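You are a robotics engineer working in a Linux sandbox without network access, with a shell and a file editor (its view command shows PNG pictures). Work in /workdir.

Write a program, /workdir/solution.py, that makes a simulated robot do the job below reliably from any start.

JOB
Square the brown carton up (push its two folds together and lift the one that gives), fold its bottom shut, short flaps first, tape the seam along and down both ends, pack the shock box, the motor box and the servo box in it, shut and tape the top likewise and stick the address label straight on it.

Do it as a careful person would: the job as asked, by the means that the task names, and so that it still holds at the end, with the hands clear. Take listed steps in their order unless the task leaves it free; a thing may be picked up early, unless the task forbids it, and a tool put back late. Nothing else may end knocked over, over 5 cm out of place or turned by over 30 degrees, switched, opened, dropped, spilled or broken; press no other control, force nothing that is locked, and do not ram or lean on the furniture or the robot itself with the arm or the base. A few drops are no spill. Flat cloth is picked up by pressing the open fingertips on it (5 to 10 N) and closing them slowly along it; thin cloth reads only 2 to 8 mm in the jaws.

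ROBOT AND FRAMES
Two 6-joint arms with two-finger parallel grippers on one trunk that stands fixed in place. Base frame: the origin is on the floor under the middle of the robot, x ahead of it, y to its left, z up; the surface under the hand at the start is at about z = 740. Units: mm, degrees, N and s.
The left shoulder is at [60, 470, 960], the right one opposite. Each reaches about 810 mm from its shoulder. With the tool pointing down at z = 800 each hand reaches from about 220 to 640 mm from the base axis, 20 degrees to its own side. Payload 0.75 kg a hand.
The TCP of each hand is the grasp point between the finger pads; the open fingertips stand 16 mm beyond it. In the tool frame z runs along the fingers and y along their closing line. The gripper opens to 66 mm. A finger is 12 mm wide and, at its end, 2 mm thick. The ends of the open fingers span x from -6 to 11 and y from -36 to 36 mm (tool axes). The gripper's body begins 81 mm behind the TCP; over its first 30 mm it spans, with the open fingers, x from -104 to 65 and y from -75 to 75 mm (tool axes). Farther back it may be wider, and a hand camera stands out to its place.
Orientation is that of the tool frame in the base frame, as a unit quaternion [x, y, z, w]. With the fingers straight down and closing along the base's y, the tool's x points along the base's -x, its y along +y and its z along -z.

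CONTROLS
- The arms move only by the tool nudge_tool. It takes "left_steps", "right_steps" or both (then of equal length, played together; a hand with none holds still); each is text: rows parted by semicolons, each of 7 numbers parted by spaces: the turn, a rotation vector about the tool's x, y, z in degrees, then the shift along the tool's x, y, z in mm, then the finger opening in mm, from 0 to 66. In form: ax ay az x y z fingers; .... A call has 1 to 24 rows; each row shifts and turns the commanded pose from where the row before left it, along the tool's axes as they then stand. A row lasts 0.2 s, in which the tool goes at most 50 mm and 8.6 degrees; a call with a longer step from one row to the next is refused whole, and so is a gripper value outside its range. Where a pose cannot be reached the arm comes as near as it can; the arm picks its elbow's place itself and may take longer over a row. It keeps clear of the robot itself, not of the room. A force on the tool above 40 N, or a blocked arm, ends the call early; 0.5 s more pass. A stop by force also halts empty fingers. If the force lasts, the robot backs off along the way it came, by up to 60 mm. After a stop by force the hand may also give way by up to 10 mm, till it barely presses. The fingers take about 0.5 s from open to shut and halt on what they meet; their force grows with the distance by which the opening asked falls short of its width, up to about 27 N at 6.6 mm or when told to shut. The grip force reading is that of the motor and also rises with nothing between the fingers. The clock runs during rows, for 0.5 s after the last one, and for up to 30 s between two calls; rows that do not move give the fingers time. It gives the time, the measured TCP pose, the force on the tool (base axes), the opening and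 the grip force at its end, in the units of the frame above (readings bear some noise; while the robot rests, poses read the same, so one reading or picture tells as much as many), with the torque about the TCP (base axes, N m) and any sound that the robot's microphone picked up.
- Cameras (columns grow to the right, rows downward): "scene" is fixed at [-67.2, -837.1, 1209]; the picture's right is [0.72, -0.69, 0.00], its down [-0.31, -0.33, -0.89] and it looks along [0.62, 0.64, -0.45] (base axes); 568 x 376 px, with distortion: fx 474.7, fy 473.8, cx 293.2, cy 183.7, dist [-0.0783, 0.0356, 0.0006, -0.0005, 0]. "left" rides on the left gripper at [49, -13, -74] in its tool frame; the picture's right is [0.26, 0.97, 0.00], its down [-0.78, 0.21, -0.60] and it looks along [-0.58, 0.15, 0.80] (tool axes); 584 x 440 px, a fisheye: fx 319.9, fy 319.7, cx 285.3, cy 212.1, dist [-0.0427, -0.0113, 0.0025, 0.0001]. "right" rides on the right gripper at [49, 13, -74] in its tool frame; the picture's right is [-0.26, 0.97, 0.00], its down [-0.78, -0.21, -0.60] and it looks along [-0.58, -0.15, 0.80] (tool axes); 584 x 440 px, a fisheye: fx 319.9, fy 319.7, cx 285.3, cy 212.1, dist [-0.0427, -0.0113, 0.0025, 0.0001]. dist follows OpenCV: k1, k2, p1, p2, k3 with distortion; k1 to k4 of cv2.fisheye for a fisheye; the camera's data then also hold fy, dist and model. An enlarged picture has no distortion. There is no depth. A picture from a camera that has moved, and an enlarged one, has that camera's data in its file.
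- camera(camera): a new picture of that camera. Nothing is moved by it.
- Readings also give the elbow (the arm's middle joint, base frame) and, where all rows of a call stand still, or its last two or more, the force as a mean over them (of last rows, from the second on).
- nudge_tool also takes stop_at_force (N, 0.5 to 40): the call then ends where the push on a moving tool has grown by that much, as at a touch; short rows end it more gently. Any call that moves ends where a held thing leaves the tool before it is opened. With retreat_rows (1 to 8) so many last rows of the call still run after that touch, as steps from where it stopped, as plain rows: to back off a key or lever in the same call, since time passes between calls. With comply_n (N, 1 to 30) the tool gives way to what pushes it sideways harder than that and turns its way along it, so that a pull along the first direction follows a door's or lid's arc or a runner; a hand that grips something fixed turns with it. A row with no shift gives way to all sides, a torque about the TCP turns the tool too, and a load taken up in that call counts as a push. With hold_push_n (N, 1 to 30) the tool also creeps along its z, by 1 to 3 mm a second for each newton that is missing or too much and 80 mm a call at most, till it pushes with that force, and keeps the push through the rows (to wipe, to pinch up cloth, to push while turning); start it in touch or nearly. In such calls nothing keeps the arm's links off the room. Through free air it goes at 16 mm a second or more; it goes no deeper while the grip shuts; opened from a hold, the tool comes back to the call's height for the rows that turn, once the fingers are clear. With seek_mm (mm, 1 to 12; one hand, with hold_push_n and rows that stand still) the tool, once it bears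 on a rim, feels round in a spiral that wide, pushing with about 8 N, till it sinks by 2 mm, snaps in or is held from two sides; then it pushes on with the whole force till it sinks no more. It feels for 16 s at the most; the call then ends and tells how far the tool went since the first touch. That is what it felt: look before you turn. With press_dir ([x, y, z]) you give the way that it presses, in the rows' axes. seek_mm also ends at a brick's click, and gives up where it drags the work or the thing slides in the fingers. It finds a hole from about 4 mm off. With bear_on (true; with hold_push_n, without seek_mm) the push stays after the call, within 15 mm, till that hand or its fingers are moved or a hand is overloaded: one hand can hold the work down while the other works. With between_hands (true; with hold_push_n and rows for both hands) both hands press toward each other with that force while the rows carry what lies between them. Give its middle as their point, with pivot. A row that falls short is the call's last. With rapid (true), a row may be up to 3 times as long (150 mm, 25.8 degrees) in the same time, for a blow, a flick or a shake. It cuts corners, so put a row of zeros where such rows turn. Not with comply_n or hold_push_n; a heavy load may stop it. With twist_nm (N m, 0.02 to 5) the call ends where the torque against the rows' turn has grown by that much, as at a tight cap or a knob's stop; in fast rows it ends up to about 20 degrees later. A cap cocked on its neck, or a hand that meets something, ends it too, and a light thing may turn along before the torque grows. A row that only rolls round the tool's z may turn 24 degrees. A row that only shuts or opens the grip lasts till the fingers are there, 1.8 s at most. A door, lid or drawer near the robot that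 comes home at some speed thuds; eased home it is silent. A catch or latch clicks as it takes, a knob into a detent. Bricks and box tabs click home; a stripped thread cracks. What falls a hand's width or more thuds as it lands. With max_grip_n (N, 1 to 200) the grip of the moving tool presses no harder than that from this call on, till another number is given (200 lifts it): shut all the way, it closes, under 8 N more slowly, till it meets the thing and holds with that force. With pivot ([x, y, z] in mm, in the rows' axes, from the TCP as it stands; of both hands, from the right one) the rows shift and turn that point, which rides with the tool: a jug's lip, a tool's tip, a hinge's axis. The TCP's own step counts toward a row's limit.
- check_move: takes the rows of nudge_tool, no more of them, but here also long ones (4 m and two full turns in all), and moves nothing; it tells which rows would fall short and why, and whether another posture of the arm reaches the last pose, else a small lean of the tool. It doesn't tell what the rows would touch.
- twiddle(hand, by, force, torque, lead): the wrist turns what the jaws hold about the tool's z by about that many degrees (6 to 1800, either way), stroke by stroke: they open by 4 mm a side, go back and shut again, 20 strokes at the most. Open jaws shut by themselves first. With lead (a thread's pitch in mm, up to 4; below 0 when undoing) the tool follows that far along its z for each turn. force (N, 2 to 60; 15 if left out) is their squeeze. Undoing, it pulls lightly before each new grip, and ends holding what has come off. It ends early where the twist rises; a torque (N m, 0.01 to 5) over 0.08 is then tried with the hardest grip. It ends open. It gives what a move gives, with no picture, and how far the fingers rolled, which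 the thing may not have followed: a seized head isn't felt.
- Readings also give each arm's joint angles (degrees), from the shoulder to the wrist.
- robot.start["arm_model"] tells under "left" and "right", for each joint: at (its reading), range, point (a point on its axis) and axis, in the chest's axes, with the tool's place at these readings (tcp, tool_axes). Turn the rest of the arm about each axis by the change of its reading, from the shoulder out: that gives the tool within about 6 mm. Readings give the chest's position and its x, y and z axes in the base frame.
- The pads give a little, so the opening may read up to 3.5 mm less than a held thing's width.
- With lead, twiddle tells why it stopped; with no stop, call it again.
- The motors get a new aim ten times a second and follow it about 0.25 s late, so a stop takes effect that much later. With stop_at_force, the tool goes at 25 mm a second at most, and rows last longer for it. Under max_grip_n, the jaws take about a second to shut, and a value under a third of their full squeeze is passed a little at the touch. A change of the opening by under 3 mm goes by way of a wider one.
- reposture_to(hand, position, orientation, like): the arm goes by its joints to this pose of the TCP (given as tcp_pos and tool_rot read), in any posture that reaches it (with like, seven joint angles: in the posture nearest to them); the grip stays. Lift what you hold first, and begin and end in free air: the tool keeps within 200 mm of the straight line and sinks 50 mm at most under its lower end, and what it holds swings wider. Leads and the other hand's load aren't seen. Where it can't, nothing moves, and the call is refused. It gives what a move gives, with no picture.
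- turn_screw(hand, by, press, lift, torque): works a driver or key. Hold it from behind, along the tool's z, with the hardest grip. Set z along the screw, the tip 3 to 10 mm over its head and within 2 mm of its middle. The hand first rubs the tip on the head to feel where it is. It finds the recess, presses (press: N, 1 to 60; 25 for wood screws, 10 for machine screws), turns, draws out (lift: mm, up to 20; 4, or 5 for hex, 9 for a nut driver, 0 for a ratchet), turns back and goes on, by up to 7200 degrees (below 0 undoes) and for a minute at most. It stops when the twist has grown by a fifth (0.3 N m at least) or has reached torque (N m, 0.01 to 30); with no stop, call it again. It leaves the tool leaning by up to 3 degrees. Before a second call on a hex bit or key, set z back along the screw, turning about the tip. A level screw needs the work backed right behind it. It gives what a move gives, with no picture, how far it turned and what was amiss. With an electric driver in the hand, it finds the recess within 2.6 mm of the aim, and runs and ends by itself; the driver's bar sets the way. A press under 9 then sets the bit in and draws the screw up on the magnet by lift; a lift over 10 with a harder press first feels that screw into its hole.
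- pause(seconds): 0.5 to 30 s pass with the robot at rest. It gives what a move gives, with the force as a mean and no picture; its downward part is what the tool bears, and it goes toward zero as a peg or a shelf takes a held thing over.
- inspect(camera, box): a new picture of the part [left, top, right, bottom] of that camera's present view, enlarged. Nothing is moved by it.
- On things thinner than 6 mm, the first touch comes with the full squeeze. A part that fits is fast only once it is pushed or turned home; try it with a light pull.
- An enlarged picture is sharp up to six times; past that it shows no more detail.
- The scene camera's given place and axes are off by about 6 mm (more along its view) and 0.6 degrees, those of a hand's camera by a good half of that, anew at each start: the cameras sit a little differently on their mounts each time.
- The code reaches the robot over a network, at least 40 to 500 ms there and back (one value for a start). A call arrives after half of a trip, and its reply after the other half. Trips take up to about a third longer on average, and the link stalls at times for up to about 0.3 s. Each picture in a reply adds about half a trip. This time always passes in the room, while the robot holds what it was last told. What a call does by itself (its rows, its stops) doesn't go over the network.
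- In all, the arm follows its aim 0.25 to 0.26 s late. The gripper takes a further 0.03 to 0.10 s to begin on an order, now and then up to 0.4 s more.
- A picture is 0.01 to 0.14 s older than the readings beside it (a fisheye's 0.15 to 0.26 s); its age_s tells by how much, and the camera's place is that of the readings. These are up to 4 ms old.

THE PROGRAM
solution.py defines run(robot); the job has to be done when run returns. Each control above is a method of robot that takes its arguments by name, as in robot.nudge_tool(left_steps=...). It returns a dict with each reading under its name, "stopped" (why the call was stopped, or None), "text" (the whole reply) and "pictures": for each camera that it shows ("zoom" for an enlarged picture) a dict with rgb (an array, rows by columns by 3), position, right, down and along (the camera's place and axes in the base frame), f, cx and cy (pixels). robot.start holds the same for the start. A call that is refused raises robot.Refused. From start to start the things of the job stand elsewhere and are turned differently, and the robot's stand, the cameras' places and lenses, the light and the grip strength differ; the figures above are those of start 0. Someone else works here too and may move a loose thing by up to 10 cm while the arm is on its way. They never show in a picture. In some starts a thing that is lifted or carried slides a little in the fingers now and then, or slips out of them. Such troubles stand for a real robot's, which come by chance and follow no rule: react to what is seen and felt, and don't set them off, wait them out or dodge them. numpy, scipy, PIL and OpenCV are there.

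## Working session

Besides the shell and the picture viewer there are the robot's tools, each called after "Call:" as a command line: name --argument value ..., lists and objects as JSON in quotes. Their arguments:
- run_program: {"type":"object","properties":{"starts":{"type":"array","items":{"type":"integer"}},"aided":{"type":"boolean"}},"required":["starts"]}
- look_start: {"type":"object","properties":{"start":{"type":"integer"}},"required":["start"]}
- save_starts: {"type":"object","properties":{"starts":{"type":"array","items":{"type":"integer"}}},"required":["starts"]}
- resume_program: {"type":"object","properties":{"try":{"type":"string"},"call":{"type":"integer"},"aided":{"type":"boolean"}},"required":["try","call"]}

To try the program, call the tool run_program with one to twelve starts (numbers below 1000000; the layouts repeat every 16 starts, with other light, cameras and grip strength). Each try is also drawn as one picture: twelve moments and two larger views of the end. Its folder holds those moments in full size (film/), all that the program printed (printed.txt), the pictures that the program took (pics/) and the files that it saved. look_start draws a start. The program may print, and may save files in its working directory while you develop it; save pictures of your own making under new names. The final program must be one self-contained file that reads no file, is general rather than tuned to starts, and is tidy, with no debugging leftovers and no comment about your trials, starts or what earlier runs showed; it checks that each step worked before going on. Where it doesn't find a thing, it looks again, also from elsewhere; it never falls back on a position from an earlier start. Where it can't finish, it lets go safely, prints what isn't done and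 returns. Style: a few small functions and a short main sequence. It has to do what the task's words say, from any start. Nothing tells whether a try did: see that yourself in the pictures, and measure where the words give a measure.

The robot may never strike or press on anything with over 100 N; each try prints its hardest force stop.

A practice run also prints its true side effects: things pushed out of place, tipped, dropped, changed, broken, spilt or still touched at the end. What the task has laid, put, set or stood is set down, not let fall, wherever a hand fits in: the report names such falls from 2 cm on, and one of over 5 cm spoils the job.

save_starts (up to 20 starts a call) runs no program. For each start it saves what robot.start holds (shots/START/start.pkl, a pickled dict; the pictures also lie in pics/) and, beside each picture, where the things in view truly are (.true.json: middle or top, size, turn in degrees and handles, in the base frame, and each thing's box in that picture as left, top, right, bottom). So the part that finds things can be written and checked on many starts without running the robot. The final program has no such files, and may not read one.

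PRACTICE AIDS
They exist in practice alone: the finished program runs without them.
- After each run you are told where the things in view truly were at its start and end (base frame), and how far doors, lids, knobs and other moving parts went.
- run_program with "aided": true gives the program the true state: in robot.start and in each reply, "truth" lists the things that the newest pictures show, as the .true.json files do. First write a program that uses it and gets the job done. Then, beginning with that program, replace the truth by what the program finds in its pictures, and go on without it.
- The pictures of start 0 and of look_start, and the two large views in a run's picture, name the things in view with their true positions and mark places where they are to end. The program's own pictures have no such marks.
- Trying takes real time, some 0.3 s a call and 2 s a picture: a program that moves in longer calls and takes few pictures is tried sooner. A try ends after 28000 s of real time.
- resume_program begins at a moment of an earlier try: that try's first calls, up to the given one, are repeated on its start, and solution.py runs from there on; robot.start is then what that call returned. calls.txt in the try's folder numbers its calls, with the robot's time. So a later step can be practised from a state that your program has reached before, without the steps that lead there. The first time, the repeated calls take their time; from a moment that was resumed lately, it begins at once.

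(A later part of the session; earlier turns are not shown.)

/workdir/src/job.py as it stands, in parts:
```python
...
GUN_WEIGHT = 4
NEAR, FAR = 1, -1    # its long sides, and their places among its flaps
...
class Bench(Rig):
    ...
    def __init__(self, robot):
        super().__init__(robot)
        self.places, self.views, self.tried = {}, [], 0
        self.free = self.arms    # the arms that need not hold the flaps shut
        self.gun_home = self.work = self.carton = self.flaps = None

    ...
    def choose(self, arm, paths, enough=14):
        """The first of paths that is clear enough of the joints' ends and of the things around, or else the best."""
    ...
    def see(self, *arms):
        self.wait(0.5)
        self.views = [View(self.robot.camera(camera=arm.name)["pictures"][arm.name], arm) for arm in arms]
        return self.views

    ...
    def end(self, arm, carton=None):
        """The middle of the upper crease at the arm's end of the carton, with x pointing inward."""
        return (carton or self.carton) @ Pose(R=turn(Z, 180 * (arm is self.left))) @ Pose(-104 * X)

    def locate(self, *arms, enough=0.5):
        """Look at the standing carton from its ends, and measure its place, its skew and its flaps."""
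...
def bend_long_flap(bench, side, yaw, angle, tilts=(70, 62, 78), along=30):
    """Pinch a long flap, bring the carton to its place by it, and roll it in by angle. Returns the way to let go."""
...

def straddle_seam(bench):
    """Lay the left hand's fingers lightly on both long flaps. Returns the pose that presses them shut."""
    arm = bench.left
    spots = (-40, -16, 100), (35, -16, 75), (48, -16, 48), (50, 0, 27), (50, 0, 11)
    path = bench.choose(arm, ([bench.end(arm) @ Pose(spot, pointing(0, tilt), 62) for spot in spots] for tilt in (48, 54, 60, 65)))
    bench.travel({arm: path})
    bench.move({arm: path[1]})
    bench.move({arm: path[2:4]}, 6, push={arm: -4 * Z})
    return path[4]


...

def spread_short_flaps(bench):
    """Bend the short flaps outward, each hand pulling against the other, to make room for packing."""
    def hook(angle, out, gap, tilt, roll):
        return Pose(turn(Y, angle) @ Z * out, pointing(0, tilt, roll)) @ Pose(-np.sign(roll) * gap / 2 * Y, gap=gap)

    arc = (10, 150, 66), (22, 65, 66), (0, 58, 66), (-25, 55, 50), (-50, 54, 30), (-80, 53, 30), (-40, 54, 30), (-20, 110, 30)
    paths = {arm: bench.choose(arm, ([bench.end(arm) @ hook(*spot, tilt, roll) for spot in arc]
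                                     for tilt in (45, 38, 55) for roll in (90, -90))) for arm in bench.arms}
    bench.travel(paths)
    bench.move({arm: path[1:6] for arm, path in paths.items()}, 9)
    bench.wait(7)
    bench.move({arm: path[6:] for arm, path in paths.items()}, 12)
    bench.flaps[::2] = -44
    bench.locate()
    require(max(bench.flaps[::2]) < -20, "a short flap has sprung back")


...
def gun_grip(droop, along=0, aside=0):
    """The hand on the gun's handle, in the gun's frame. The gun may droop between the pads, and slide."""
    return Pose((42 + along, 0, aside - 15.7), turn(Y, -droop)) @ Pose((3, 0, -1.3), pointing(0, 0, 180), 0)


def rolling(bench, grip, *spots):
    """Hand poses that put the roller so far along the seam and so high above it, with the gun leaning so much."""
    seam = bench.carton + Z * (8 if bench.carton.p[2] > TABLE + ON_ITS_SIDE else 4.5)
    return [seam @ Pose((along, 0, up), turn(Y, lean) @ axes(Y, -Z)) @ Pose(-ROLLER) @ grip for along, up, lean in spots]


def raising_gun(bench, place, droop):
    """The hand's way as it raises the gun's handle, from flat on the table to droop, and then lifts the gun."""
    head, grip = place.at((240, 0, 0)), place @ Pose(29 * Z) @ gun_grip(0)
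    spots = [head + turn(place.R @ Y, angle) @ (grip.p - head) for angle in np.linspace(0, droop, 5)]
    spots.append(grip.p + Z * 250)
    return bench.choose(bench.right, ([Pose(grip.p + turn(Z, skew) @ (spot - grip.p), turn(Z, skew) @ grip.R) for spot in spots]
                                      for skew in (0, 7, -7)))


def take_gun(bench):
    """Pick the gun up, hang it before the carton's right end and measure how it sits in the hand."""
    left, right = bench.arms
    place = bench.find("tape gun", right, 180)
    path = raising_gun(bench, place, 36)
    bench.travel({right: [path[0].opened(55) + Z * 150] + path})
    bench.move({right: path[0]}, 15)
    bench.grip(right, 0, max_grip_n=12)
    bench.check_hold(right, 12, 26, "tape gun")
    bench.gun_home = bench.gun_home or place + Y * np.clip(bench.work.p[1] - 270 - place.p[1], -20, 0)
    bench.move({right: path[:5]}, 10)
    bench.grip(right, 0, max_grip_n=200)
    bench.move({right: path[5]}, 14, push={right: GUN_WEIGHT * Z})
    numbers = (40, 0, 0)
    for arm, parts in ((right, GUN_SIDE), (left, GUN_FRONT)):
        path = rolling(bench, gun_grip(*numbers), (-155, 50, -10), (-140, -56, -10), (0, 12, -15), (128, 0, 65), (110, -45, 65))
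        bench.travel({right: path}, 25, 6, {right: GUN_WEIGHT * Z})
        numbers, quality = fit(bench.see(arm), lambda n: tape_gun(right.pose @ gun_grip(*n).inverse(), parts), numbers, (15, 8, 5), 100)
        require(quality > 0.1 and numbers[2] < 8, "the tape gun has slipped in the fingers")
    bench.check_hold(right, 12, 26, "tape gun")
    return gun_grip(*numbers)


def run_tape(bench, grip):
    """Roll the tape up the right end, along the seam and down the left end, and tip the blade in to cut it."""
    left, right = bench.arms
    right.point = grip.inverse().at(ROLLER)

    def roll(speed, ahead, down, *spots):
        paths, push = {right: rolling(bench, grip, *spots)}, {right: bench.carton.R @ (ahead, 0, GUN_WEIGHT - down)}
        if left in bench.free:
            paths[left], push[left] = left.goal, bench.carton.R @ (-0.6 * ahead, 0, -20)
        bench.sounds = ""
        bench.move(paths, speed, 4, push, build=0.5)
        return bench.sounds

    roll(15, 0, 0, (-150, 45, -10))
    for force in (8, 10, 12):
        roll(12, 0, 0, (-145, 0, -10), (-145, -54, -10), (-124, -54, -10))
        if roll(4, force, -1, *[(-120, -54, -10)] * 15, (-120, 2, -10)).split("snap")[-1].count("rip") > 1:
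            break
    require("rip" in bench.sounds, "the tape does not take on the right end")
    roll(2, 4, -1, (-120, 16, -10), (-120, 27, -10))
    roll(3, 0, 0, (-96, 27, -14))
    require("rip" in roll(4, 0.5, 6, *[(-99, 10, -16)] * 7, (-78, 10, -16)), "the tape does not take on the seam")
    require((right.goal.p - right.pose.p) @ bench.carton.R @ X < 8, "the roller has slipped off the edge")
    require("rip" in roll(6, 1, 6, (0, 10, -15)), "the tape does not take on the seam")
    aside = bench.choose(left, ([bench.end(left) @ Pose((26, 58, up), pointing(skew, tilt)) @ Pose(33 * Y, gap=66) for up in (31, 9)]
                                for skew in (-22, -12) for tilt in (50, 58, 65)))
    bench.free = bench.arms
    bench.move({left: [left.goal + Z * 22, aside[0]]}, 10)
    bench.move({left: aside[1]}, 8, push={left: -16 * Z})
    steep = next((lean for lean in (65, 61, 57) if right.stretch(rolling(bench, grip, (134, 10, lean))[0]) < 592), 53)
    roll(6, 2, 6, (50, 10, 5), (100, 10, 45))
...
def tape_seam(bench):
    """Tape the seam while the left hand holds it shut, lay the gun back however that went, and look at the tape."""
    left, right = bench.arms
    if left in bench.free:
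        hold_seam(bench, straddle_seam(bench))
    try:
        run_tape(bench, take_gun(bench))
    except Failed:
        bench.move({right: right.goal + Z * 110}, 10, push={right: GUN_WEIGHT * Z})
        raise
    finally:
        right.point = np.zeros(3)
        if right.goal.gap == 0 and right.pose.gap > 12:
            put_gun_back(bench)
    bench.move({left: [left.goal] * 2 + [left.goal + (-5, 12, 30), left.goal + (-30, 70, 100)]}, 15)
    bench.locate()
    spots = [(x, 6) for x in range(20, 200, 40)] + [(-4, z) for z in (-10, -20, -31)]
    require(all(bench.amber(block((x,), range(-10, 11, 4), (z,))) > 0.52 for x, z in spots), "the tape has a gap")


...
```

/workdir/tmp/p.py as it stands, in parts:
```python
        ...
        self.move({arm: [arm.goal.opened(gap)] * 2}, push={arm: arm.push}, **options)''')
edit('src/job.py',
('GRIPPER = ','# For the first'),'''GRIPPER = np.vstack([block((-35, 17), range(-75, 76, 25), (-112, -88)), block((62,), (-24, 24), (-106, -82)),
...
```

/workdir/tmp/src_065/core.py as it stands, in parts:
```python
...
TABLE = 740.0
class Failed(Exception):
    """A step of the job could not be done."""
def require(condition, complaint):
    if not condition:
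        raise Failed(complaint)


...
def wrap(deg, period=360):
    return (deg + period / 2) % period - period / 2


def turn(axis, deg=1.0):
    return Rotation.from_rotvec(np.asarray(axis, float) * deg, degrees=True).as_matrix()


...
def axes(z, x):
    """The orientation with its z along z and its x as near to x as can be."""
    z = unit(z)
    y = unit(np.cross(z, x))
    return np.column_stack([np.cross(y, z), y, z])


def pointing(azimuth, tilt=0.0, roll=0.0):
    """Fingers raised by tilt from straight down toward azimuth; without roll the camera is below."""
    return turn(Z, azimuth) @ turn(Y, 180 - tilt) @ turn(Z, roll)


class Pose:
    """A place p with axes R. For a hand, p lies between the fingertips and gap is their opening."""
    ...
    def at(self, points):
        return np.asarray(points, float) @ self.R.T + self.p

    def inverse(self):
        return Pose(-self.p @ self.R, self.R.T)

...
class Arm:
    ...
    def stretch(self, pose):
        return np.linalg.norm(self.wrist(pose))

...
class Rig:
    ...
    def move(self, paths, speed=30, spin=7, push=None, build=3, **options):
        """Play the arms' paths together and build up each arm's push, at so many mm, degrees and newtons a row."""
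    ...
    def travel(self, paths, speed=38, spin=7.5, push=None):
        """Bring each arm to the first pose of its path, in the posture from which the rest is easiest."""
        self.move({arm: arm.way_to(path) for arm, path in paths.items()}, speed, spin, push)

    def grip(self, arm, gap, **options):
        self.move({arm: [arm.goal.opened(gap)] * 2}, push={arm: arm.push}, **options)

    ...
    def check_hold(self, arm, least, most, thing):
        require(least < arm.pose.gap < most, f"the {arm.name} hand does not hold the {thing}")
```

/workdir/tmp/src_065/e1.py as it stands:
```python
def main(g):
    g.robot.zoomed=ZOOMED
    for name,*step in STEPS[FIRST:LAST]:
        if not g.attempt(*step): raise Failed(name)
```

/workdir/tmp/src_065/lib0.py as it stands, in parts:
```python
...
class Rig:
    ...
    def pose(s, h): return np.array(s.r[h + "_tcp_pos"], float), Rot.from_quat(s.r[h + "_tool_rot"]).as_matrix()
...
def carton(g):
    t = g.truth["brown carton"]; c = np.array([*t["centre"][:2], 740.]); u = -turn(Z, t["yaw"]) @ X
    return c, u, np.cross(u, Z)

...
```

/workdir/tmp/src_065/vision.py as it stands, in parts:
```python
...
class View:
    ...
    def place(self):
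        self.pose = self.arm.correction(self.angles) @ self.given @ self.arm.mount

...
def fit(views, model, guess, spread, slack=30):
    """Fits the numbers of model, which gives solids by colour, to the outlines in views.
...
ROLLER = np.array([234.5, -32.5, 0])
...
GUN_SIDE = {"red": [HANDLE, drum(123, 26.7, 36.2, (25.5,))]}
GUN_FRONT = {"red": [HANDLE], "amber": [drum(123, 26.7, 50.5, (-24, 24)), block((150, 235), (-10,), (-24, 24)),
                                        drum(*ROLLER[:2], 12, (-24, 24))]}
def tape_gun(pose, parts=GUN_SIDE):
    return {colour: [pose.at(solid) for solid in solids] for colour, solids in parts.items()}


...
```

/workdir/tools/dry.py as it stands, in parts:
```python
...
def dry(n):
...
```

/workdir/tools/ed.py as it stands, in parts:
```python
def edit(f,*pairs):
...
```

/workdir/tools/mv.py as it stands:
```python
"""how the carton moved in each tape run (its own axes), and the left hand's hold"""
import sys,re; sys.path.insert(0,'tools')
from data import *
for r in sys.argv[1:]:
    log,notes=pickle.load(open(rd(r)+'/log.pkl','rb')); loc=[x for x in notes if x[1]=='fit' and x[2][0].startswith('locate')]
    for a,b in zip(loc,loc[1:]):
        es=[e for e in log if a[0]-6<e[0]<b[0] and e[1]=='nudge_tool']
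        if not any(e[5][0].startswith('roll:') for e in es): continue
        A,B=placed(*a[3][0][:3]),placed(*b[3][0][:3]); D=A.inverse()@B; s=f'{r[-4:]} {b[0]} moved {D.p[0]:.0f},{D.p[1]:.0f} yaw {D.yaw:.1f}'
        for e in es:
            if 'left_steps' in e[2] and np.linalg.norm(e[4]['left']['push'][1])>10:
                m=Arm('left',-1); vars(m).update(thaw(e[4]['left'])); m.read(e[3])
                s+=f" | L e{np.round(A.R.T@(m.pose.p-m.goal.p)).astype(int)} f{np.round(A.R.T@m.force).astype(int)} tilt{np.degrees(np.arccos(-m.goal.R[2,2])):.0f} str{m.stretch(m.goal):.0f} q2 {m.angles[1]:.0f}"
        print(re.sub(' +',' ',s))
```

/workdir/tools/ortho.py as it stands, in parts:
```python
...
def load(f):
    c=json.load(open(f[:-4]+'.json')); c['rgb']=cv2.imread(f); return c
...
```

```bash
cd /workdir; cat src/e1.py; cat tools/dry.py; cat tools/fails.sh; cat tools/lw.py; cat tools/lh.py; cat tools/ed.py; cat tools/v.py; ls tools runs | head -150
```

```text
def main(g):
    g.robot.zoomed=ZOOMED
    for name,*step in STEPS[FIRST:LAST]:
        if not g.attempt(*step): g.let_go(g.left); raise Failed(name)
"""dry.py starts... [v]: kinematic dry run of solution.py with the true places in place of vision."""
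import sys,os,pickle,json,io,contextlib,re
sys.path[:0]=['.','src']; sys.dont_write_bytecode=True
import numpy as np, lib0
from lib0 import *
import solution as S
GUN={0:(402,-645,1),1:(405,-630,0),2:(443,-558,3),3:(488,-603,2),4:(378,-568,0),5:(483,-568,-1),6:(435,-467,-4),7:(448,-562,-3),9:(438,-445,-1),10:(437,-571,-3),11:(436,-556,6),13:(455,-580,0),15:(503,-643,1),8:(460,-525,0),12:(460,-620,0),14:(470,-600,0)}
LIM=np.array([[-175,175],[-104,70],[12,170],[-165,165],[-105,126],[-175,175]])
TRUTH=pickle.load(open('tmp/truth.pkl','rb')) if os.path.exists('tmp/truth.pkl') else {}
GOALS={L:[],R_:[]}; row=S.Arm.row
S.Arm.row=lambda a,p,f:(GOALS[a.name].append(p),row(a,p,f))[1]
class Mock:
    class Refused(Exception): pass
    def __init__(s,n):
        s.start=pickle.load(open(f'shots/{n}/start.pkl','rb')); s.T={}
        for c in ['scene','right','left']:
            for t in json.load(open(f'shots/{n}/pics/000_{c}.true.json'))['things']: s.T[t['name']]=t
        s.T.update(TRUTH.get(n,{})); s.w={}; s.t=0; s.n=0
        s.P={h:(np.array(s.start[h+'_tcp_pos']),Rot.from_quat(s.start[h+'_tool_rot']).as_matrix()) for h in SH}
        s.q={h:np.delete(s.start[h+'_joint angles'],2) for h in SH}; s.g={L:66,R_:66}; s.A=dict(s.P)
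    def reply(s):
        r=dict(s.start); r['text']=''; r['stopped']=None
        for h in SH:
            r[h+'_tcp_pos']=list(s.P[h][0]); r[h+'_tool_rot']=list(Rot.from_matrix(s.P[h][1]).as_quat()); r[h+'_joint angles']=list(np.insert(s.q[h],2,0)); r[h+'_grip_width']=s.g[h]
        return r
    def nudge_tool(s,left_steps=None,right_steps=None,**o):
        s.n+=1; w=s.w.setdefault((' '.join(x[:11]+x[x.index(':'):] if len(x)>15 else x for x in s.where[:3]),s.rig.carton and int(s.rig.carton.p[2])),{}); g=s.rig
        rows={h:[[float(x) for x in r.split()] for r in t.split(';')] for h,t in ((L,left_steps),(R_,right_steps)) if t}
        N=len(next(iter(rows.values()))); s.t+=N*.2+.8
        for k in range(N):
            for h in rows:
                r=rows[h][k]; p,R=s.P[h]; p,R=s.P[h]=(p+R@r[3:6],R@Rot.from_rotvec(r[:3],degrees=True).as_matrix()); s.g[h]=r[6]
                if np.linalg.norm(r[:3])>8.6 or np.linalg.norm(r[3:6])>50: w[h,'LONGROW']=1
                qs=[ik(h,p,R,f) for f in (1,-1)]; G=GOALS[h].pop(0)
                if qs[0] is None: w[h,'STRETCH']=round(reach(h,p,R)); continue
                q=min(qs,key=lambda q:abs(q-s.q[h]).max())
                if abs(q-s.q[h]).max()>35: w[h,'JUMP']=np.round(q).astype(int)
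                s.q[h]=q
                if (q<LIM[:,0]+2).any() or (q>LIM[:,1]-2).any(): w[h,'LIMIT']=np.round(q).astype(int)
                p,R=s.A[h]=(G.at(-S.Arm.TIP),G.R)
                if k%2 and k<N-1: continue
                o_=L if h==R_ else R_; near=np.linalg.norm(s.P[L][0]-s.P[R_][0])<260
                if near: other=cKDTree(np.vstack(list(hand_points(o_,*s.A[o_],s.g[o_]).values())))
                for part,P in hand_points(h,p,R,r[6]).items():
                    ds={}
                    for n,pl in g.places.items():
                        if n=='tape gun':
                            if part!='finger' or 'gun' not in s.where[0]:
                                if not any('take_gun' in x or 'run_tape' in x or 'put_gun' in x for x in s.where): ds['gun']=min(box_dist(P,pl.at(c)+Z*29,pl.R,z) for c,z in (((0,0,0),(120,22,34)),((123,26,0),(100,100,50)),((123,26,0),(30,30,58)),((205,-15,0),(85,60,52))))
                        elif n=='address label': ds['feeder']=box_dist(P,pl.at((26,0,37)),pl.R,(120,118,75))
                        elif n in S.BOXES and not(part=='finger' and re.search('box|pack',s.where[0])): ds[n[:5]]=box_dist(P,pl.at(Z*(6+S.BOXES[n][3]/2)),pl.R,S.BOXES[n][1:])
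                    if g.carton and not s.where[0].startswith('roll_quarter'):
                        C=g.carton; H=C.p[2]-740; free=s.where[0].startswith('travel')
                        if free or part!='finger': ds['carton']=box_dist(P,C.p-Z*H/2,C.R,(214,155,H))+(0 if free else 6)
                        if free:
                            for k2,a in enumerate(g.flaps):
                                F=C@S.Pose(R=turn(Z,90*k2))@S.Pose(X*(76 if k2%2 else 106),turn(Y,-a)); ds['carton']=min(ds['carton'],box_dist(P,F.at(Z*38),F.R,(4,206 if k2%2 else 144,76)))
                    ds['platform']=box_dist(P,[-35,0,790],np.eye(3),[400,1300,90])
                    if part not in('forearm','wrist'): ds['body']=box_dist(P,SH[h]-[0,0,40],np.eye(3),[150,150,230])
                    if part!='finger': ds['table']=P[:,2].min()-740
                    ds['leaflet']=(650+(P[:,2]-740)*.25-P[:,0]).min()
                    if near: ds['hand']=other.query(P)[0].min()-5
                    for nm,d in ds.items():
                        if d<8: w[h,part,nm]=min(round(d),w.get((h,part,nm),99))
        return s.reply()
    def __getattr__(s,k):
        def f(**kw): s.t+=kw.get('seconds',0)+.3; s.n+=1; return s.reply()
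        return f
from scipy.spatial import cKDTree
def dry(n):
    [v.clear() for v in GOALS.values()]; m=Mock(n); S.DRY=True; T=m.T
    def finder(name,x,y,yaw,d=(0,0,0)):
        def f(views,near=None):
            g=m.rig
            if name=='flat carton' and name in g.places:
                fr=sys._getframe(2); return ([*fr.f_locals['goal'].p[:2],-3] if fr.f_locals.get('_') else [*g.places[name].p[:2],g.places[name].yaw]),1
            if name in g.places: return [*g.places[name].p[:2],g.places[name].yaw],1
            return [*S.placed(x,y,yaw).at(d)[:2],yaw],1
        S.FINDERS[name]=f
    t=T.get('brown carton') or {8:dict(centre=(512,-172),yaw=-85),14:dict(centre=(458,-222),yaw=-84)}[n]; finder('flat carton',*t['centre'][:2],t['yaw']+90,(0,-75,0)); finder('tape gun',*GUN[n],(-93.5,-17.6,0))
    t=T['label feeder']; finder('address label',*t['centre'][:2],t['yaw']+90,(-26,0,0))
    for b in S.BOXES: finder(b,*T[b]['centre'][:2],T[b]['yaw'])
    S.find_label=lambda v,p,h:(np.array([*p[:2],116]),1); S.find_flat=S.FINDERS['flat carton']; S.View=lambda *a:None; S.calibrate=lambda *a:0; S.require=lambda *a:None
    S.fit=lambda v,mo,guess,sp,sl=0:(np.array((float(os.environ.get('GAM',10)),0,0) if len(guess)==3 else guess,float),1)
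    S.Bench.amber=lambda g,sp:-abs(S.STANCES.index(round(g.carton.p[2]-740))-sys._getframe(1).f_locals.get('k',0))
    S.View=lambda *a:type('V',(),dict(sample=lambda *a:np.ones(9),mask=lambda *a:0))()
    for k,v in getattr(S,'DRYFIX',{}).items(): setattr(S,k,v)
    ch=S.Bench.__dict__.get('ch') or S.Bench.choose; S.Bench.ch=ch
    def choose(g,arm,paths,*a):
        p=ch(g,arm,paths,*a); e=g.merit(arm,p)
        if e<3 and not re.search('merit|genexpr',sys._getframe(2).f_code.co_name) and sys._getframe(1).f_code.co_name!='at_box': m.w.setdefault((' '.join(S.where(1)[1:3]),0),{})[arm.name,'merit']=round(e)
        return p
    S.Bench.choose=choose
    with contextlib.redirect_stdout(io.StringIO()) as o: S.run(m)
    return n,m.rig.work.p[1],round(m.t),m.n,o.getvalue().strip(),{k:w for k,w in m.w.items() if w}
if __name__=='__main__':
    import multiprocessing as mp
    ns=[int(a) for a in sys.argv[1:] if a.isdigit()] or range(16); allw={}
    for n,wy,t,c,o,w in mp.Pool(2).map(dry,ns):
        print(f'{n}:W{wy:.0f},{t}s,{c}',o[-120:].replace('\n',' '),end=' ')
        for k,v in w.items():
            for kk,vv in v.items(): allw.setdefault(k,{}).setdefault(kk,[]).append((n,vv))
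    print()
    for k,v in allw.items():
        if re.search(os.environ.get('ONLY','.'),k[0]):
            print(*k,'|',*[kk[0][0].upper()+'/'+'/'.join(kk[1:])+'='+(' '.join(f'{n}:{x}' for n,x in vv) if len(vv)<4 and np.ndim(vv[0][1])==0 else f'{min(x for n,x in vv) if np.ndim(vv[0][1])==0 else vv[0][1]}@'+(','.join(str(n) for n,x in vv) if len(vv)<len(ns) else 'all')).replace('  ',' ').replace('  ',' ')+';' for kk,vv in v.items()])
for d in runs/$(printf %03d $1)_*; do s=${d##*start}; [ -f $d/log.pkl ] && { echo -n "$s: "; ONLY='FAIL|x$' python3 tools/v.py $1:$s t 0 9999 | grep -E '^[0-9]+ (FAIL|x .*(stopped|reach|thud))' | sed 's/require:19 //; s/FAIL //' | cut -c1-${2:-150} | tr '\n' ';'; echo; }; done
"""lw.py regex run:start...: roller place (from the hand's reading) and forces in the carton's frame during run_tape"""
import sys,re; sys.path.insert(0,'tools')
from data import *
for r in sys.argv[2:]:
    log,notes=pickle.load(open(rd(r)+'/log.pkl','rb')); line=''; last=None
    for e in log:
        if e[1]=='nudge_tool' and e[5][0].startswith('roll:') and re.search(sys.argv[1],e[5][1]):
            n=[x for x in notes if x[0]<e[0] and 'take_gun' in x[2][0] and x[1]=='fit'][-1]; g=thaw(e[4]['g']); C=g['carton']
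            if n[0]!=last: line+=f"\n{r[-4:]} {e[0]} H{C.p[2]-740:.0f} {np.round(n[3][0]).astype(int)}"; last=n[0]
            a=Arm('right',1); vars(a).update(thaw(e[4]['right'])); a.read(e[3]); G=C.inverse()@a.pose@gun_grip(*n[3][0]).inverse()
            p=G.at(ROLLER)-8*Z; lean=np.degrees(np.arctan2(-G.R[0,0],-G.R[2,0])); f=C.R.T@a.force
            h=''.join(x.partition('heard:')[2] for x in e[3]['extra']).replace('rip','r').replace('snap','S').replace(', ','').strip()
            line+=f" | {p[0]:.0f},{p[1]:.0f},{p[2]:.0f} l{lean:.0f} f{f[0]:.0f},{f[2]:.0f} g{a.pose.gap:.1f} {h}"
    print(re.sub(' +',' ',line.strip()))
"""left hand's reading (carton axes) through each tape run"""
import sys,re; sys.path.insert(0,'tools')
from data import *
for r in sys.argv[1:]:
    log,notes=pickle.load(open(rd(r)+'/log.pkl','rb')); line=''; last=None
    for e in log:
        if e[1]=='nudge_tool' and e[5][0].startswith('roll:'):
            n=[x for x in notes if x[0]<e[0] and 'take_gun' in x[2][0] and x[1]=='fit'][-1]; g=thaw(e[4]['g']); C=g['carton']
            if n[0]!=last: line+=f"\n{r[-4:]} {e[0]} H{C.p[2]-740:.0f}"; last=n[0]; prev=None
            a=Arm('left',-1); vars(a).update(thaw(e[4]['left'])); a.read(e[3]); p=C.R.T@(a.pose.p-a.goal.p); f=C.R.T@a.force
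            s=f"{p[0]:.0f},{p[1]:.0f} f{f[0]:.0f}"
            if prev is None or abs(p-prev).max()>.7: line+=f" |{e[5][1][-2:]} "+s; prev=p
    print(line.strip())
def edit(f,*pairs):
    s=open(f).read()
    for a,b in zip(pairs[::2],pairs[1::2]):
        if isinstance(a,tuple):
            i=s.index(a[0]); j=s.index(a[1],i) if a[1] else len(s); s=s[:i]+b+s[j:]
        else:
            assert s.count(a)==1,(s.count(a),a); s=s.replace(a,b)
    open(f,'w').write(s)
"""v.py run [t lo hi]|[z lo hi cols scale]|[c lo hi]|[m lo hi]: notes, zooms, camera pictures with fits, moves"""
import sys; sys.path.insert(0,'tools')
from data import *
A=sys.argv[1:]; d=rd(A[0] if A else ''); mode=A[1] if len(A)>1 else 't'; lo,hi=(int(A[2]),int(A[3])) if len(A)>3 else (0,9999)
log,notes=pickle.load(open(d+'/log.pkl','rb')); ONLY=os.environ.get('ONLY','.'); import re
def truth(call):
    T={}
    for e in log:
        if e[0]<=call: T.update({t['name'].replace('brown carton ',''):dict(t,call=e[0]) for t in e[3].get('truth',[])})
    return T
if 't' in mode:
    print(d,open(d+'/printed.txt').read().strip()[-900:]); ev=[]
    for c,k,w,o in notes:
        if k=='fit':
            if any(c2==c and k2=='fit' and w2==w and o2[1]>o[1] for c2,k2,w2,o2 in notes) and 'survey' not in ''.join(w): continue
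            if 'survey' in ''.join(w) and o[1]<.3: continue
            s=f'{o[0]} q{o[1]:.2f}'
            if w[0].startswith('locate'):
                t=truth(c).get('inside')
                if t: s+=f" true {np.round(t['top'][:2])} {t['yaw']%180:.0f} @{t['call']}"
        else: s=str(o)[:200]
        ev.append((c,k,wh(w),s))
    for e in log:
        if e[3]['extra']: ev.append((e[0],'x',wh(e[5]),' '.join(e[3]['extra'])[:200]))
    for e in sorted(ev,key=lambda e:e[0]):
        if lo<=e[0]<=hi and re.search(ONLY,e[2]+e[1]): print(re.sub(' +',' ',' '.join(map(str,e))))
if 'm' in mode:
    for e in log:
        if lo<=e[0]<=hi and e[1] in('nudge_tool','pause') and e[4] and re.search(ONLY,' '.join(e[5])):
            s=f"{e[0]} {e[3]['clock']:.0f}s {wh(e[5],1) if not e[5][0].startswith(('roll','travel')) else wh(e[5])}"
            for h in('left','right'):
                if h+'_steps' in e[2]:
                    a=Arm(h,1 if h=='right' else -1); vars(a).update(thaw(e[4][h])); a.read(e[3])
                    s+=f" {h[0].upper()}{np.round(a.goal.p).astype(int)} e{a.pose.p-a.goal.p} a{np.linalg.norm(rotvec(a.goal.R.T@a.pose.R)):.0f} g{a.pose.gap:.1f} f{np.round(a.force).astype(int)}"
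            if e[1]!='pause': print(re.sub(' +',' ',s))
if 'z' in mode or 'c' in mode:
    S=[s for s in shots(d) if lo<=s[0]<=hi and ('z' if s[1]=='zoom' else 'c') in mode and s[1]!='scene' and re.search(ONLY,' '.join(s[6]))]; ims=[]
    for s in S:
        lab=f"{s[0]} {wh([x for x in s[6] if not x.startswith('zoom')],1)}"
        if s[1]=='zoom' or 'r' in mode: ims.append(bgr(s[2],lab)); continue
        v=view(s); ns=[n for n in notes if n[1]=='fit' and 0<=n[0]-s[0]<2]; m={}
        if ns:
            c,_,w,(n,q)=max(ns,key=lambda n:n[3][1]); f=w[0].split(':')[0]; g=thaw(s[5]['g']); lab+=f' {q:.2f}'
            if f=='locate': m=standing_carton(n,g['carton'].p[2]-TABLE)
            if f=='find_flat': m=flat_carton(n)
            if f=='find_gun': m=tape_gun(placed(*n,TABLE+29))
            if f=='find_label': m={'white':[placed(*n).at(block((-57,57),(-38,38),(75,)))]}
            if f=='find_box':
                nm=min(BOXES.keys()&g['places'].keys(),key=lambda k:np.linalg.norm(g['places'][k].p[:2]-n[:2])); c_,a_,b_,h_=BOXES[nm]; m={c_:[placed(*n).at(block((1-a_/2,a_/2-1),(1-b_/2,b_/2-1),(4,h_+2)))]}
            if f=='take_gun': m=tape_gun(thaw(s[5]['right'])['pose']@gun_grip(*n).inverse(),GUN_SIDE if s[1]=='right' else GUN_FRONT)
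        ims.append(show(v,m,lab))
    cols=int(A[4]) if len(A)>4 else 4 if len(ims)>6 else 3 if len(ims)>4 else 2
    sheet(ims,cols,float(A[5]) if len(A)>5 else min(1,2.6/cols)); print(len(ims),'pictures')
runs:
003_start0
003_start8
004_start0
005_start0
006_start6
007_start6
008_start6
009_start6
010_start6
011_start6
012_start10
014_start10
015_start10
016_start6
017_start6
018_start6
019_start10
020_start6
021_start6
022_start14
022_start15
023_start6
024_start6
025_start6
026_start6
027_start6
028_start6
029_start6
030_start6
031_start6
032_start6
033_start6
034_start6
035_start6
036_start6
037_start6
038_start6
039_start6
040_start6
041_start6
042_start6
043_start6
044_start6
045_start6
046_start6
047_start6
048_start6
049_start6
050_start6
051_start0
051_start1
051_start11
051_start13
051_start15
051_start2
051_start3
051_start4
051_start5
051_start6
051_start7
051_start9
052_start0
052_start13
052_start15
052_start7
053_start0
054_start2
055_start2
056_start0
056_start15
056_start2
056_start6
057_start0
057_start15
057_start2
057_start6
058_start0
059_start0
060_start0
060_start15
060_start3
060_start9
061_start0
061_start15
061_start3
061_start9
062_start9
063_start9
064_start9
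065_start1600
065_start1601
065_start1604
065_start1605
065_start1608
065_start1612
065_start1614
065_start1615
066_start1600
066_start1602
066_start1603
066_start1604
066_start1606
066_start1607
066_start1609
066_start1610
066_start1611
066_start1613
066_start1614
066_start1615
067_start1603
068_start1603
069_start1603
070_start1603

tools:
amb.py
amb2.py
cam0.py
cam1.py
cam2.py
cam3.py
cam4.py
cam5.py
chroma.py
data.py
dry.py
ed.py
fails.sh
gam.py
gun.py
jerr.py
last.sh
lh.py
lw.py
mk.py
mk_old.py
mont.py
mv.py
ortho.py
seam.py
snd.py
stiff.py
t1.py
t2.py
top.py
top2.py
tp.py
tr.py
v.py
```

```bash
cd /workdir; cat tools/data.py | head -40; cat > tools/gunmv.py <<'E'
"""gunmv.py run: the gun's true place at each find and at the end, against the first"""
import sys,glob; sys.path.insert(0,'tools')
from data import *
for d in sorted(glob.glob(f'runs/{int(sys.argv[1]):03}_*')):
    try: log,notes=pickle.load(open(d+'/log.pkl','rb'))
    except Exception: continue
    out=[]; first=None; last=None
    for e in log:
        for t in e[3].get('truth',[]):
            if t['name']=='tape gun':
                c=np.array(t.get('centre',t.get('top'))); y=t['yaw']
                if first is None: first=(c,y)
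                if abs(c[2]-first[0][2])<8 and (last is None or abs(c-last).max()>1): out.append(f"{e[0]}:{np.round(c-first[0])[:2].astype(int)}{wrap(y-first[1],180):.0f}"); last=c
    print(d[-4:],' '.join(out[1:]))
E
python3 tools/gunmv.py 66; python3 tools/gunmv.py 65
```

```text
import sys,json,pickle,glob,os,cv2,numpy as np
exec(''.join(open(f'src/{p}.py').read() for p in ('core','vision','job') if os.path.exists(f'src/{p}.py')))
np.set_printoptions(precision=1,suppress=True,linewidth=220)
def shots(d):
    """(call, camera, picture, truth so far, last readings, arm states) for each picture of a run"""
    log=pickle.load(open(d+'/log.pkl','rb')); log=log[0] if isinstance(log,tuple) else log; T={}; out=[]; rd=None
    fs=[f for f in sorted(glob.glob(d+'/pics/*.png'),key=lambda f:int(os.path.basename(f).split('_')[0])) if '/000_' not in f]
    es=[e for e in log if e[1] in('camera','inspect')]; fs=fs[-len(es):]; k=0
    for e in log:
        if 'left_tcp_pos' in e[3]: rd=e[3]
        if e[1] in('camera','inspect'):
            T={**T,**{t['name'].replace('brown carton ',''):dict(t,call=e[0]) for t in e[3].get('truth',[])}}
            c=json.load(open(fs[k][:-4]+'.json')); c['rgb']=cv2.imread(fs[k])[...,::-1]; c['file']=fs[k]; k+=1
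            out.append((e[0],e[2]['camera'] if e[1]=='camera' else 'zoom',c,T,rd,e[4],e[5:] and e[5]))
    return out
def draw(im,v,solids,col=(0,255,0)):
    for s in solids:
        c=v.pose.inverse().at(s); n=len(c); sides=np.cross(c[:,None],c).reshape(-1,3)
        for k in np.where(((sides@c.T).max(1)<1e-3)&sides.any(1))[0]:
            cv2.polylines(im,[np.int32(np.clip(v.pixels(np.linspace(s[k//n],s[k%n],12)),-999,999)*8)],False,col,1,cv2.LINE_AA,3)
def sheet(ims,cols=4,scale=.7,f='tmp/m.jpg'):
    ims=[cv2.resize(i,(int(584*scale),int(440*scale)),interpolation=cv2.INTER_AREA) for i in ims]; ims+=[ims[0]*0]*(-len(ims)%cols)
    cv2.imwrite(f,np.vstack([np.hstack(ims[i:i+cols]) for i in range(0,len(ims),cols)]),[1,90])
def bgr(c,label=''):
    im=np.ascontiguousarray(c['rgb'][...,::-1]); cv2.putText(im,str(label),(4,430),0,.7,(0,255,255),2); return im

ARMS={'left':Arm('left',-1),'right':Arm('right',1)}
def mkview(s):
    a=ARMS[s[1]]; a.angles=np.delete(s[4][s[1]+'_joint angles'],2); v=View(s[2],a); v.shot=s; return v
def cal(d):
    """calibrate ARMS from a survey run (cached)"""
    f='tmp/cal_'+os.path.basename(d)+'.pkl'
    S=shots(d); Ls=[mkview(s) for s in S if s[1]=='left']; Rs=[mkview(s) for s in S if s[1]=='right']
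    if not os.path.exists(f):
        for a in ARMS.values(): a.offsets=np.zeros(6); a.mount=Pose()
        [v.place() for v in Ls+Rs]
        V=[Rs[i] for i in (8,1,2,7,6,5,3)]+[Ls[i] for i in (1,4,7,2,8,10,9)]
        print('cal',calibrate(list(ARMS.values()),V,find_flat(V[:7])[0]))
        pickle.dump([(a.offsets,a.mount.p,a.mount.R) for a in ARMS.values()],open(f,'wb'))
    for a,(o,p,R) in zip(ARMS.values(),pickle.load(open(f,'rb'))): a.offsets,a.mount=o,Pose(p,R)
1602 
1603 
1604 
1606 
1609 
1610 
1611 
1613 
1615 
1600 
1601 
1604 
1605 
1608 
1612 
1614 
1615 
```

```bash
cd /workdir; python3 tools/lw.py '.' 66:1615 | cut -c1-900; python3 tools/lh.py 66:1615 66:1602| cut -c1-500; ONLY='.' python3 tools/v.py 66:1610 t 0 9999 | grep -B1 -A1 -E "reach" | cut -c1-330
```

```text
1615 145 H171 [ 47 9 -10] | -148,0,42 l-11 f-5,-2 g21.8 | -119,-1,-56 l-11 f-4,-3 g21.8 | -91,3,-20 l-14 f-5,-8 g23.4 r | -89,3,4 l-14 f-5,-8 g23.4 | -117,0,-53 l-11 f-4,-4 g22.2 S | -86,5,-20 l-14 f-5,-8 g23.9 r | -84,3,4 l-15 f-5,-8 g23.9 | -119,-0,-54 l-11 f-4,-3 g22.2 S | -75,7,-19 l-16 f-5,-9 g24.2 | -73,4,4 l-16 f-6,-8 g24.3 
1615 187 H171 [48 9 -8] | -150,0,43 l-10 f-3,-0 g21.9 | -122,-1,-54 l-11 f-3,-3 g21.9 | -95,3,-23 l-13 f-5,-9 g23.3 r | -93,1,3 l-14 f-5,-6 g23.4 r | -94,-1,33 l-14 f1,-8 g22.5 | -89,-0,29 l-15 f-2,-3 g22.5 | -75,0,12 l-17 f-5,4 g21.9 rr | 6,3,11 l-16 f-2,3 g21.9 rrr | 69,-2,8 l10 f-2,3 g21.9 | 114,4,-5 l41 f-5,-7 g21.6 S | 116,5,-5 l42 f-6,-5 g21.6 | 133,2,3 l59 f-8,-6 g21.6 | 131,-0,-8 l66 f0,-2 g21.6 | 91,1,-23 l70 f3,2 g21.6 | 130,-1,-14 l66 f1,-3 g21.6 | 91,1,-22 l70 f5,3 g21.6
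1615 145 H171 |35 0,-1 f1 |38 1,1 f1
1615 187 H171 |35 1,0 f0 |43 0,-2 f0 |52 0,3 f-0 |56 1,2 f-9 |55 1,3 f6
1602 143 H171 |35 2,-7 f1 |38 2,-5 f1 |43 2,-5 f0 |52 2,-0 f-4 |53 4,1 f3 |56 5,2 f-4
1602 404 H101 |35 1,-6 f0 |52 2,1 f3 |56 4,3 f1 |62 3,2 f0
runs/066_start1610 Trouble: the tape does not take on the right end
Trouble: a hand cannot reach its place
34 fit find_flat:552 survey:655 [ 426.8 -311.5 -8.5] q0.43
--
485 fit find_label:563 find:673 [534.6 24.8 2.4] q0.85
486 x travel:291 stick_label:1227 left hand out of reach, approached as far as the arm can: row 17 (row 17: the arm can't take that pose from this posture; short by 3.0 mm and 2.0 degrees)
487 FAIL check_reply:287 travel:291 ('a hand cannot reach its place',)
498 fit locate:693 [ 373.4 -224.9 117.8 -3. 90. 90. 90. 90. ] q0.81 true [ 377. -223.] 118 @498
```

```bash
cd /workdir; python3 - <<'E'
import pickle
log,notes=pickle.load(open('runs/066_start1606/log.pkl','rb'))
names={}
for e in log:
    for t in e[3].get('truth',[]): names.setdefault(t['name'],t)
print(list(names))
E
for s in 1602 1606 1609 1610 1611 1613; do echo -n "$s "; python3 tools/v.py 66:$s t 0 9999 | grep find_gun | sed 's/fit find_gun:[0-9]* //; s/find:[0-9]*//; s/survey:[0-9]*//' | tr '\n' ';'; echo; done; ls runs/066_start1606; grep -i -h gun runs/066_start1606/*.txt | head
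```

```text
['brown carton', 'shock box', 'brown carton inside', 'motor box', 'servo box', 'address label', 'red tape gun', 'spares board', 'brown carton back bottom flap', 'brown carton back wall', 'brown carton back top flap', 'brown carton left bottom flap', 'label feeder', 'brown carton right bottom flap', 'brown carton right wall', 'brown carton front bottom flap', 'brown carton left wall', 'brown carton left top flap', 'brown carton front top flap', 'brown carton right top flap', 'orange t-shirt']
1602 34  [ 369. -570.2 4.2] q0.94;34  [ 368.5 -570.3 184.1] q0.43;128  [ 368.5 -569.2 3.6] q0.91;389  [ 370.2 -574. 9.5] q0.90;
1606 34  [ 346. -475.7 -4.5] q0.97;34  [ 345.7 -475.6 175. ] q0.46;127  [ 346.3 -475.3 -4.7] q0.89;384  [ 349.8 -475.6 -12.4] q0.90;
1609 34  [ 349.2 -460.6 -1.8] q0.96;34  [ 349.4 -460.6 178.3] q0.44;127  [ 349. -461. -1.8] q0.91;189  [ 360.1 -484.5 4.5] q0.91;476  [ 365.3 -489.6 10.7] q0.91;
1610 34  [ 343.8 -583.8 -2.6] q0.89;34  [ 343. -583.9 177. ] q0.32;128  [ 344.2 -583.3 -3.2] q0.91;169  [ 359.8 -589.5 5.2] q0.90;433  [ 371.2 -589.2 4.2] q0.89;
1611 34  [ 350.1 -582.7 6.4] q0.92;34  [ 349. -582.8 186.2] q0.40;130  [ 348.5 -581.1 5.6] q0.90;197  [ 356.6 -582.3 11.3] q0.90;426  [ 363.5 -583. 11.1] q0.90;
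1613 34  [ 370.3 -598.6 0.1] q0.86;34  [ 369.8 -598.4 180.3] q0.37;129  [ 370.7 -598.5 -0.3] q0.90;196  [ 382.2 -604.8 6.4] q0.90;435  [ 389.6 -605.7 5.6] q0.90;451  [ 391.1 -608.6 6. ] q0.90;
calls.txt
film
film.png
log.pkl
pics
printed.txt
solution.py
```

```bash
cd /workdir; cp -r src tmp/src_066; python3 tools/v.py 66:1604 t 0 9999 | grep -E "locate|FAIL" | tail -14 | cut -c1-150
python3 - <<'E'
import sys; sys.path.insert(0,'tools')
from ed import edit
edit('src/job.py',
'self.gun_home = self.work = self.carton = self.flaps = None','self.gun_home = self.gun_grip = self.work = self.carton = self.flaps = None',
('def straddle_seam(bench):','def spread_short_flaps'),'''def straddle_seam(bench, aside=0):
    """Lay the left hand's fingers lightly on both long flaps. Returns the pose that presses them shut."""
    arm = bench.left
    spots = (-40, aside, 100), (32, aside, 75), (43, aside, 48), (46, 0, 27), (51, 0, 11)
    path = bench.choose(arm, ([bench.end(arm) @ Pose(spot, pointing(0, tilt), 62) for spot in spots] for tilt in (48, 54, 60, 65)))
    bench.travel({arm: path})
    bench.move({arm: path[1]})
    bench.move({arm: path[2:4]}, 6, push={arm: bench.carton.R @ (-1, 0, -4)})
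    return path[4]


def hold_seam(bench, pose):
    bench.move({bench.left: pose}, 6, push={bench.left: bench.carton.R @ (-3, 0, -16)})
    bench.flaps[:] = 90
    bench.locate(bench.right)
    require(min(bench.flaps) > 45, "a long flap has sprung back")
    bench.free = [bench.right]


def fold_long_flaps(bench):
    """Fold the long flaps, and leave the left hand holding them down."""
    left, right = bench.arms
    if bench.flaps[NEAR] < 30:
        bench.move({right: bend_long_flap(bench, NEAR, 100, 76)}, 12, 5)
        bench.flaps[NEAR] = 42
        bench.locate()
    if bench.flaps[FAR] < 38:
        release = bend_long_flap(bench, FAR, bench.work.yaw, 76)
        bench.locate(left)
        shut = straddle_seam(bench, -16)
        bench.move({right: release}, 10, 5)
    else:
        shut = straddle_seam(bench)
    hold_seam(bench, shut)


''',
('def rolling(','def raising_gun'),'''def rolling(bench, *spots):
    """Hand poses that put the roller so far along the seam and so high above it, with the gun leaning so much.

    On the right end the push pries the fingers apart, so there the hand is turned against that."""
    seam = bench.carton + Z * (8 if bench.carton.p[2] > TABLE + ON_ITS_SIDE else 4.5)
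    return [seam @ Pose((along, 0, up), turn(Z, -8 * (along < -110 and up < 20)) @ turn(Y, lean) @ axes(Y, -Z))
            @ Pose(-ROLLER) @ bench.gun_grip for along, up, lean in spots]


def roll_gun(bench, speed, ahead, down, *spots):
    """Move the roller through spots, pushing ahead and down while the left hand pushes back. Returns what is heard."""
    left, right = bench.arms
    bench.sounds = ""
    push = {right: bench.carton.R @ (ahead, 0, GUN_WEIGHT - down), left: bench.carton.R @ (-0.6 * ahead, 0, -20)}
    bench.move({right: rolling(bench, *spots), left: left.goal}, speed, 4, push, build=0.5)
    return bench.sounds


''',
('    numbers = (40, 0, 0)\n','    bench.move({left: [left.goal] * 2 + [left.goal + (-5, 12, 30)'),'''    numbers = (40, 0, 0)
    bench.gun_grip = gun_grip(*numbers)
    for arm, parts in ((right, GUN_SIDE), (left, GUN_FRONT)):
        path = rolling(bench, (-155, 50, -10), (-140, -56, -10), (0, 12, -15), (128, 0, 65), (110, -45, 65))
        bench.travel({right: path}, 25, 6, {right: GUN_WEIGHT * Z})
        numbers, quality = fit(bench.see(arm), lambda n: tape_gun(right.pose @ gun_grip(*n).inverse(), parts), numbers, (15, 8, 5), 100)
        require(quality > 0.1 and numbers[2] < 8, "the tape gun has slipped in the fingers")
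        bench.gun_grip = gun_grip(*numbers)
    bench.check_hold(right, 12, 26, "tape gun")
    right.point = bench.gun_grip.inverse().at(ROLLER)


def tape_right_end(bench):
    """Roll the tape up the right end. It rips off the roll aloud as long as it takes."""
    roll_gun(bench, 15, 0, 0, (-150, 45, -10))
    for force in (10, 12, 14):
        roll_gun(bench, 12, 0, 0, (-145, 0, -10), (-145, -54, -10), (-124, -54, -10))
        sounds = roll_gun(bench, 4, force, -1, *[(-120, -54, -10)] * (2 * force - 1), (-120, 2, -10))
        if sounds.split("snap")[-1].count("rip") > 1:
            return
        roll_gun(bench, 15, 0, 0, (-150, 2, -10), (-215, 30, -10))
    raise Failed("the tape does not take on the right end")


def tape_lid(bench):
    """Roll the tape along the seam; half way, the left hand moves off it to the side."""
    left, right = bench.arms
    roll_gun(bench, 2, 4, -1, (-120, 16, -10), (-120, 27, -10))
    roll_gun(bench, 3, 0, 0, (-96, 27, -14))
    require("rip" in roll_gun(bench, 4, 0.5, 6, *[(-99, 10, -16)] * 7, (-78, 10, -16)), "the tape does not take on the seam")
    require((right.goal.p - right.pose.p) @ bench.carton.R @ X < 8, "the roller has slipped off the edge")
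    require("rip" in roll_gun(bench, 6, 1, 6, (0, 10, -15)), "the tape does not take on the seam")
    aside = bench.choose(left, ([bench.end(left) @ Pose((26, 58, up), pointing(skew, tilt)) @ Pose(33 * Y, gap=66) for up in (31, 9)]
                                for skew in (-22, -12) for tilt in (50, 58, 65)))
    bench.free = bench.arms
    bench.move({left: [left.goal + Z * 22, aside[0]]}, 10)
    bench.move({left: aside[1]}, 8, push={left: -16 * Z})
    roll_gun(bench, 6, 2, 6, (50, 10, 5), (100, 10, 45))


def tape_left_end(bench):
    """Roll the tape down the left end, and tip the blade in to cut it."""
    arm = bench.right
    steep = next((lean for lean in (65, 61, 57) if arm.stretch(rolling(bench, (134, 10, lean))[0]) < 592), 53)
    roll_gun(bench, 4, 0, 3, (129, 10, steep - 5))
    for up in (-6, -13, -20):
        roll_gun(bench, 4, 0, 0, (132, up + 7, steep), (132, up, steep))
        sounds = roll_gun(bench, 3, -8, 0, *[(118, up, steep)] * 6, (118, -44, steep))
        if (arm.pose.at(arm.point) - arm.goal.at(arm.point))[2] < 15:    # else the roller sits on the edge
            break
    require("rip" in sounds, "the tape does not take on the left end")
    require("rip" not in sounds.split("snap")[-1]
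            or any("snap" in roll_gun(bench, 5, -6, 0, (118, -46, lean)) for lean in (43, 36, 29, 22)), "the tape is not cut")


def withdraw_gun(bench):
    """Take the roller off the carton and back to its right end, by a way that passes the left hand."""
    arm = bench.right
    along, _, up = bench.carton.inverse().at(arm.goal.at(arm.point))
    way = [(150, up + 9, 24), (150, 45, 12), (0, 60, 0)] if along > 60 else [(along - 25, up + 9, -10)]
    roll_gun(bench, 6, 0, 0, way[0])
    roll_gun(bench, 20, 0, 0, *way[1:], (-180, 80, -10))


def put_gun_back(bench):
    arm = bench.right
    arm.point = np.zeros(3)
    for rise in (0, 60, 60):
        if arm.goal.gap == 0 and arm.pose.gap > 12:
            with contextlib.suppress(Failed):
                path = raising_gun(bench, bench.gun_home, 45)[::-1]
                bench.move({arm: arm.goal + Z * rise}, 10, push={arm: GUN_WEIGHT * Z})
                bench.travel({arm: path}, 25, 6, {arm: GUN_WEIGHT * Z})
                bench.move({arm: path[1:]}, 10)
                bench.grip(arm, 55)
                bench.places["tape gun"] = bench.gun_home
                bench.move({arm: arm.goal + Z * 200})


def tape_seam(bench):
    """Tape the seam while the left hand holds it shut, lay the gun back however that went, and look at the tape."""
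    left = bench.left
    if left in bench.free:
        hold_seam(bench, straddle_seam(bench))
    with contextlib.ExitStack() as afterwards:
        afterwards.callback(put_gun_back, bench)
        take_gun(bench)
        afterwards.callback(withdraw_gun, bench)
        tape_right_end(bench)
        tape_lid(bench)
        tape_left_end(bench)
''',
'''    bench.grip(right, 0, max_grip_n=12)
    bench.check_hold(right, 12, 26, "tape gun")
    bench.gun_home = bench.gun_home or place + Y * np.clip(bench.work.p[1] - 270 - place.p[1], -20, 0)
''','''    bench.grip(right, 0, max_grip_n=12)
    bench.check_hold(right, 12, 26, "tape gun")
''',
'''    path = raising_gun(bench, place, 36)
''','''    bench.gun_home = bench.gun_home or place + Y * np.clip(bench.work.p[1] - 270 - place.p[1], -20, 0)
    path = raising_gun(bench, place, 36)
''')
edit('tools/dry.py',"'take_gun' in x or 'run_tape' in x or 'put_gun' in x","'take_gun' in x or 'roll_gun' in x or 'tape_lid' in x or 'put_gun' in x")
E
sed -i "s/startswith('roll:')/startswith(('roll:','roll_gun:'))/" tools/lw.py tools/lh.py tools/mv.py tools/amb2.py; grep -n "run_tape\|roll:" tools/*.py | cut -c1-160
python3 tools/mk.py : && GAM=53 ONLY='gun|tape|strad|hold' python3 tools/dry.py | cut -c1-260 | grep -v "^pack:"
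```

```text
107 fit locate:693 fold_long_fl:932 [ 383.3 -243.5 107.2 1. 90. 41.6 90. -22.4] q0.72 true [ 381. -238.] 106 @107
115 fit locate:693 fold_long_fl:934 [ 367.8 -234.6 120.2 1.1 90. 42.9 90. 62.6] q0.82 true [ 367. -229.] 119 @115
124 fit locate:693 hold_seam:922 [ 367.8 -227.8 119.9 1.2 90. 90. 90. 59.4] q0.71 true [ 363. -228.] 119 @124
124 FAIL require:19 hold_seam:923 ('a long flap has sprung back',)
135 fit locate:693 [ 367.7 -232.2 119.3 2.2 90. 90. 90. 46.2] q0.67 true [ 363. -227.] 119 @135
137 FAIL check_reply:287 travel:291 ('a hand cannot reach its place',)
143 FAIL check_reply:287 let_go:717 ('a hand cannot reach its place',)
148 fit locate:693 [ 367.5 -232.1 119.4 1.8 90. 90. 90. 49.7] q0.64 true [ 363. -227.] 119 @148
150 FAIL check_reply:287 travel:291 ('a hand cannot reach its place',)
156 FAIL check_reply:287 let_go:717 ('a hand cannot reach its place',)
161 fit locate:693 [ 367.8 -232.2 119.4 1.9 90. 90. 90. 50.3] q0.64 true [ 363. -227.] 119 @161
163 FAIL check_reply:287 travel:291 ('a hand cannot reach its place',)
169 FAIL check_reply:287 let_go:717 ('a hand cannot reach its place',)
173 FAIL main:0 ("fold the bottom's long flaps",)
tools/lh.py:7:        if e[1]=='nudge_tool' and e[5][0].startswith(('roll:','roll_gun:')):
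tools/lw.py:1:"""lw.py regex run:start...: roller place (from the hand's reading) and forces in the carton's frame during run_tape"""
tools/lw.py:7:        if e[1]=='nudge_tool' and e[5][0].startswith(('roll:','roll_gun:')) and re.search(sys.argv[1],e[5][1]):
tools/mv.py:8:        if not any(e[5][0].startswith(('roll:','roll_gun:')) for e in es): continue
tools/snd.py:10:        if e[5][0].startswith('roll:'): s+=('' if e[5][1]==last else '|')+h; last=e[5][1]
0:W-267,697s,286 Trouble: the tape does not take on the right end Trouble: the tape does not take on the right end FAILED tape the bottom 1:W-225,694s,284 Trouble: the tape does not take on the right end Trouble: the tape does not take on the right end FAILED 
```

```bash
cd /workdir; sed -i "s/r\['text'\]=''/r['text']='heard: rip, rip'/" tools/dry.py; GAM=53 ONLY='gun|tape|strad|hold' python3 tools/dry.py | cut -c1-260 | grep -v "^pack:"; GAM=40 ONLY='roll_gun' python3 tools/dry.py | cut -c1-260 | tail -n +2
```

```text
0:W-267,1190s,467  1:W-225,1188s,459  2:W-225,1199s,468  3:W-278,1141s,442  4:W-225,1208s,470  5:W-262,1175s,456  6:W-211,1200s,466  7:W-230,1208s,469  8:W-225,1202s,469  9:W-211,1203s,467  10:W-225,1206s,470  11:W-270,1143s,444  12:W-261,1171s,456  13:W-253,1
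```

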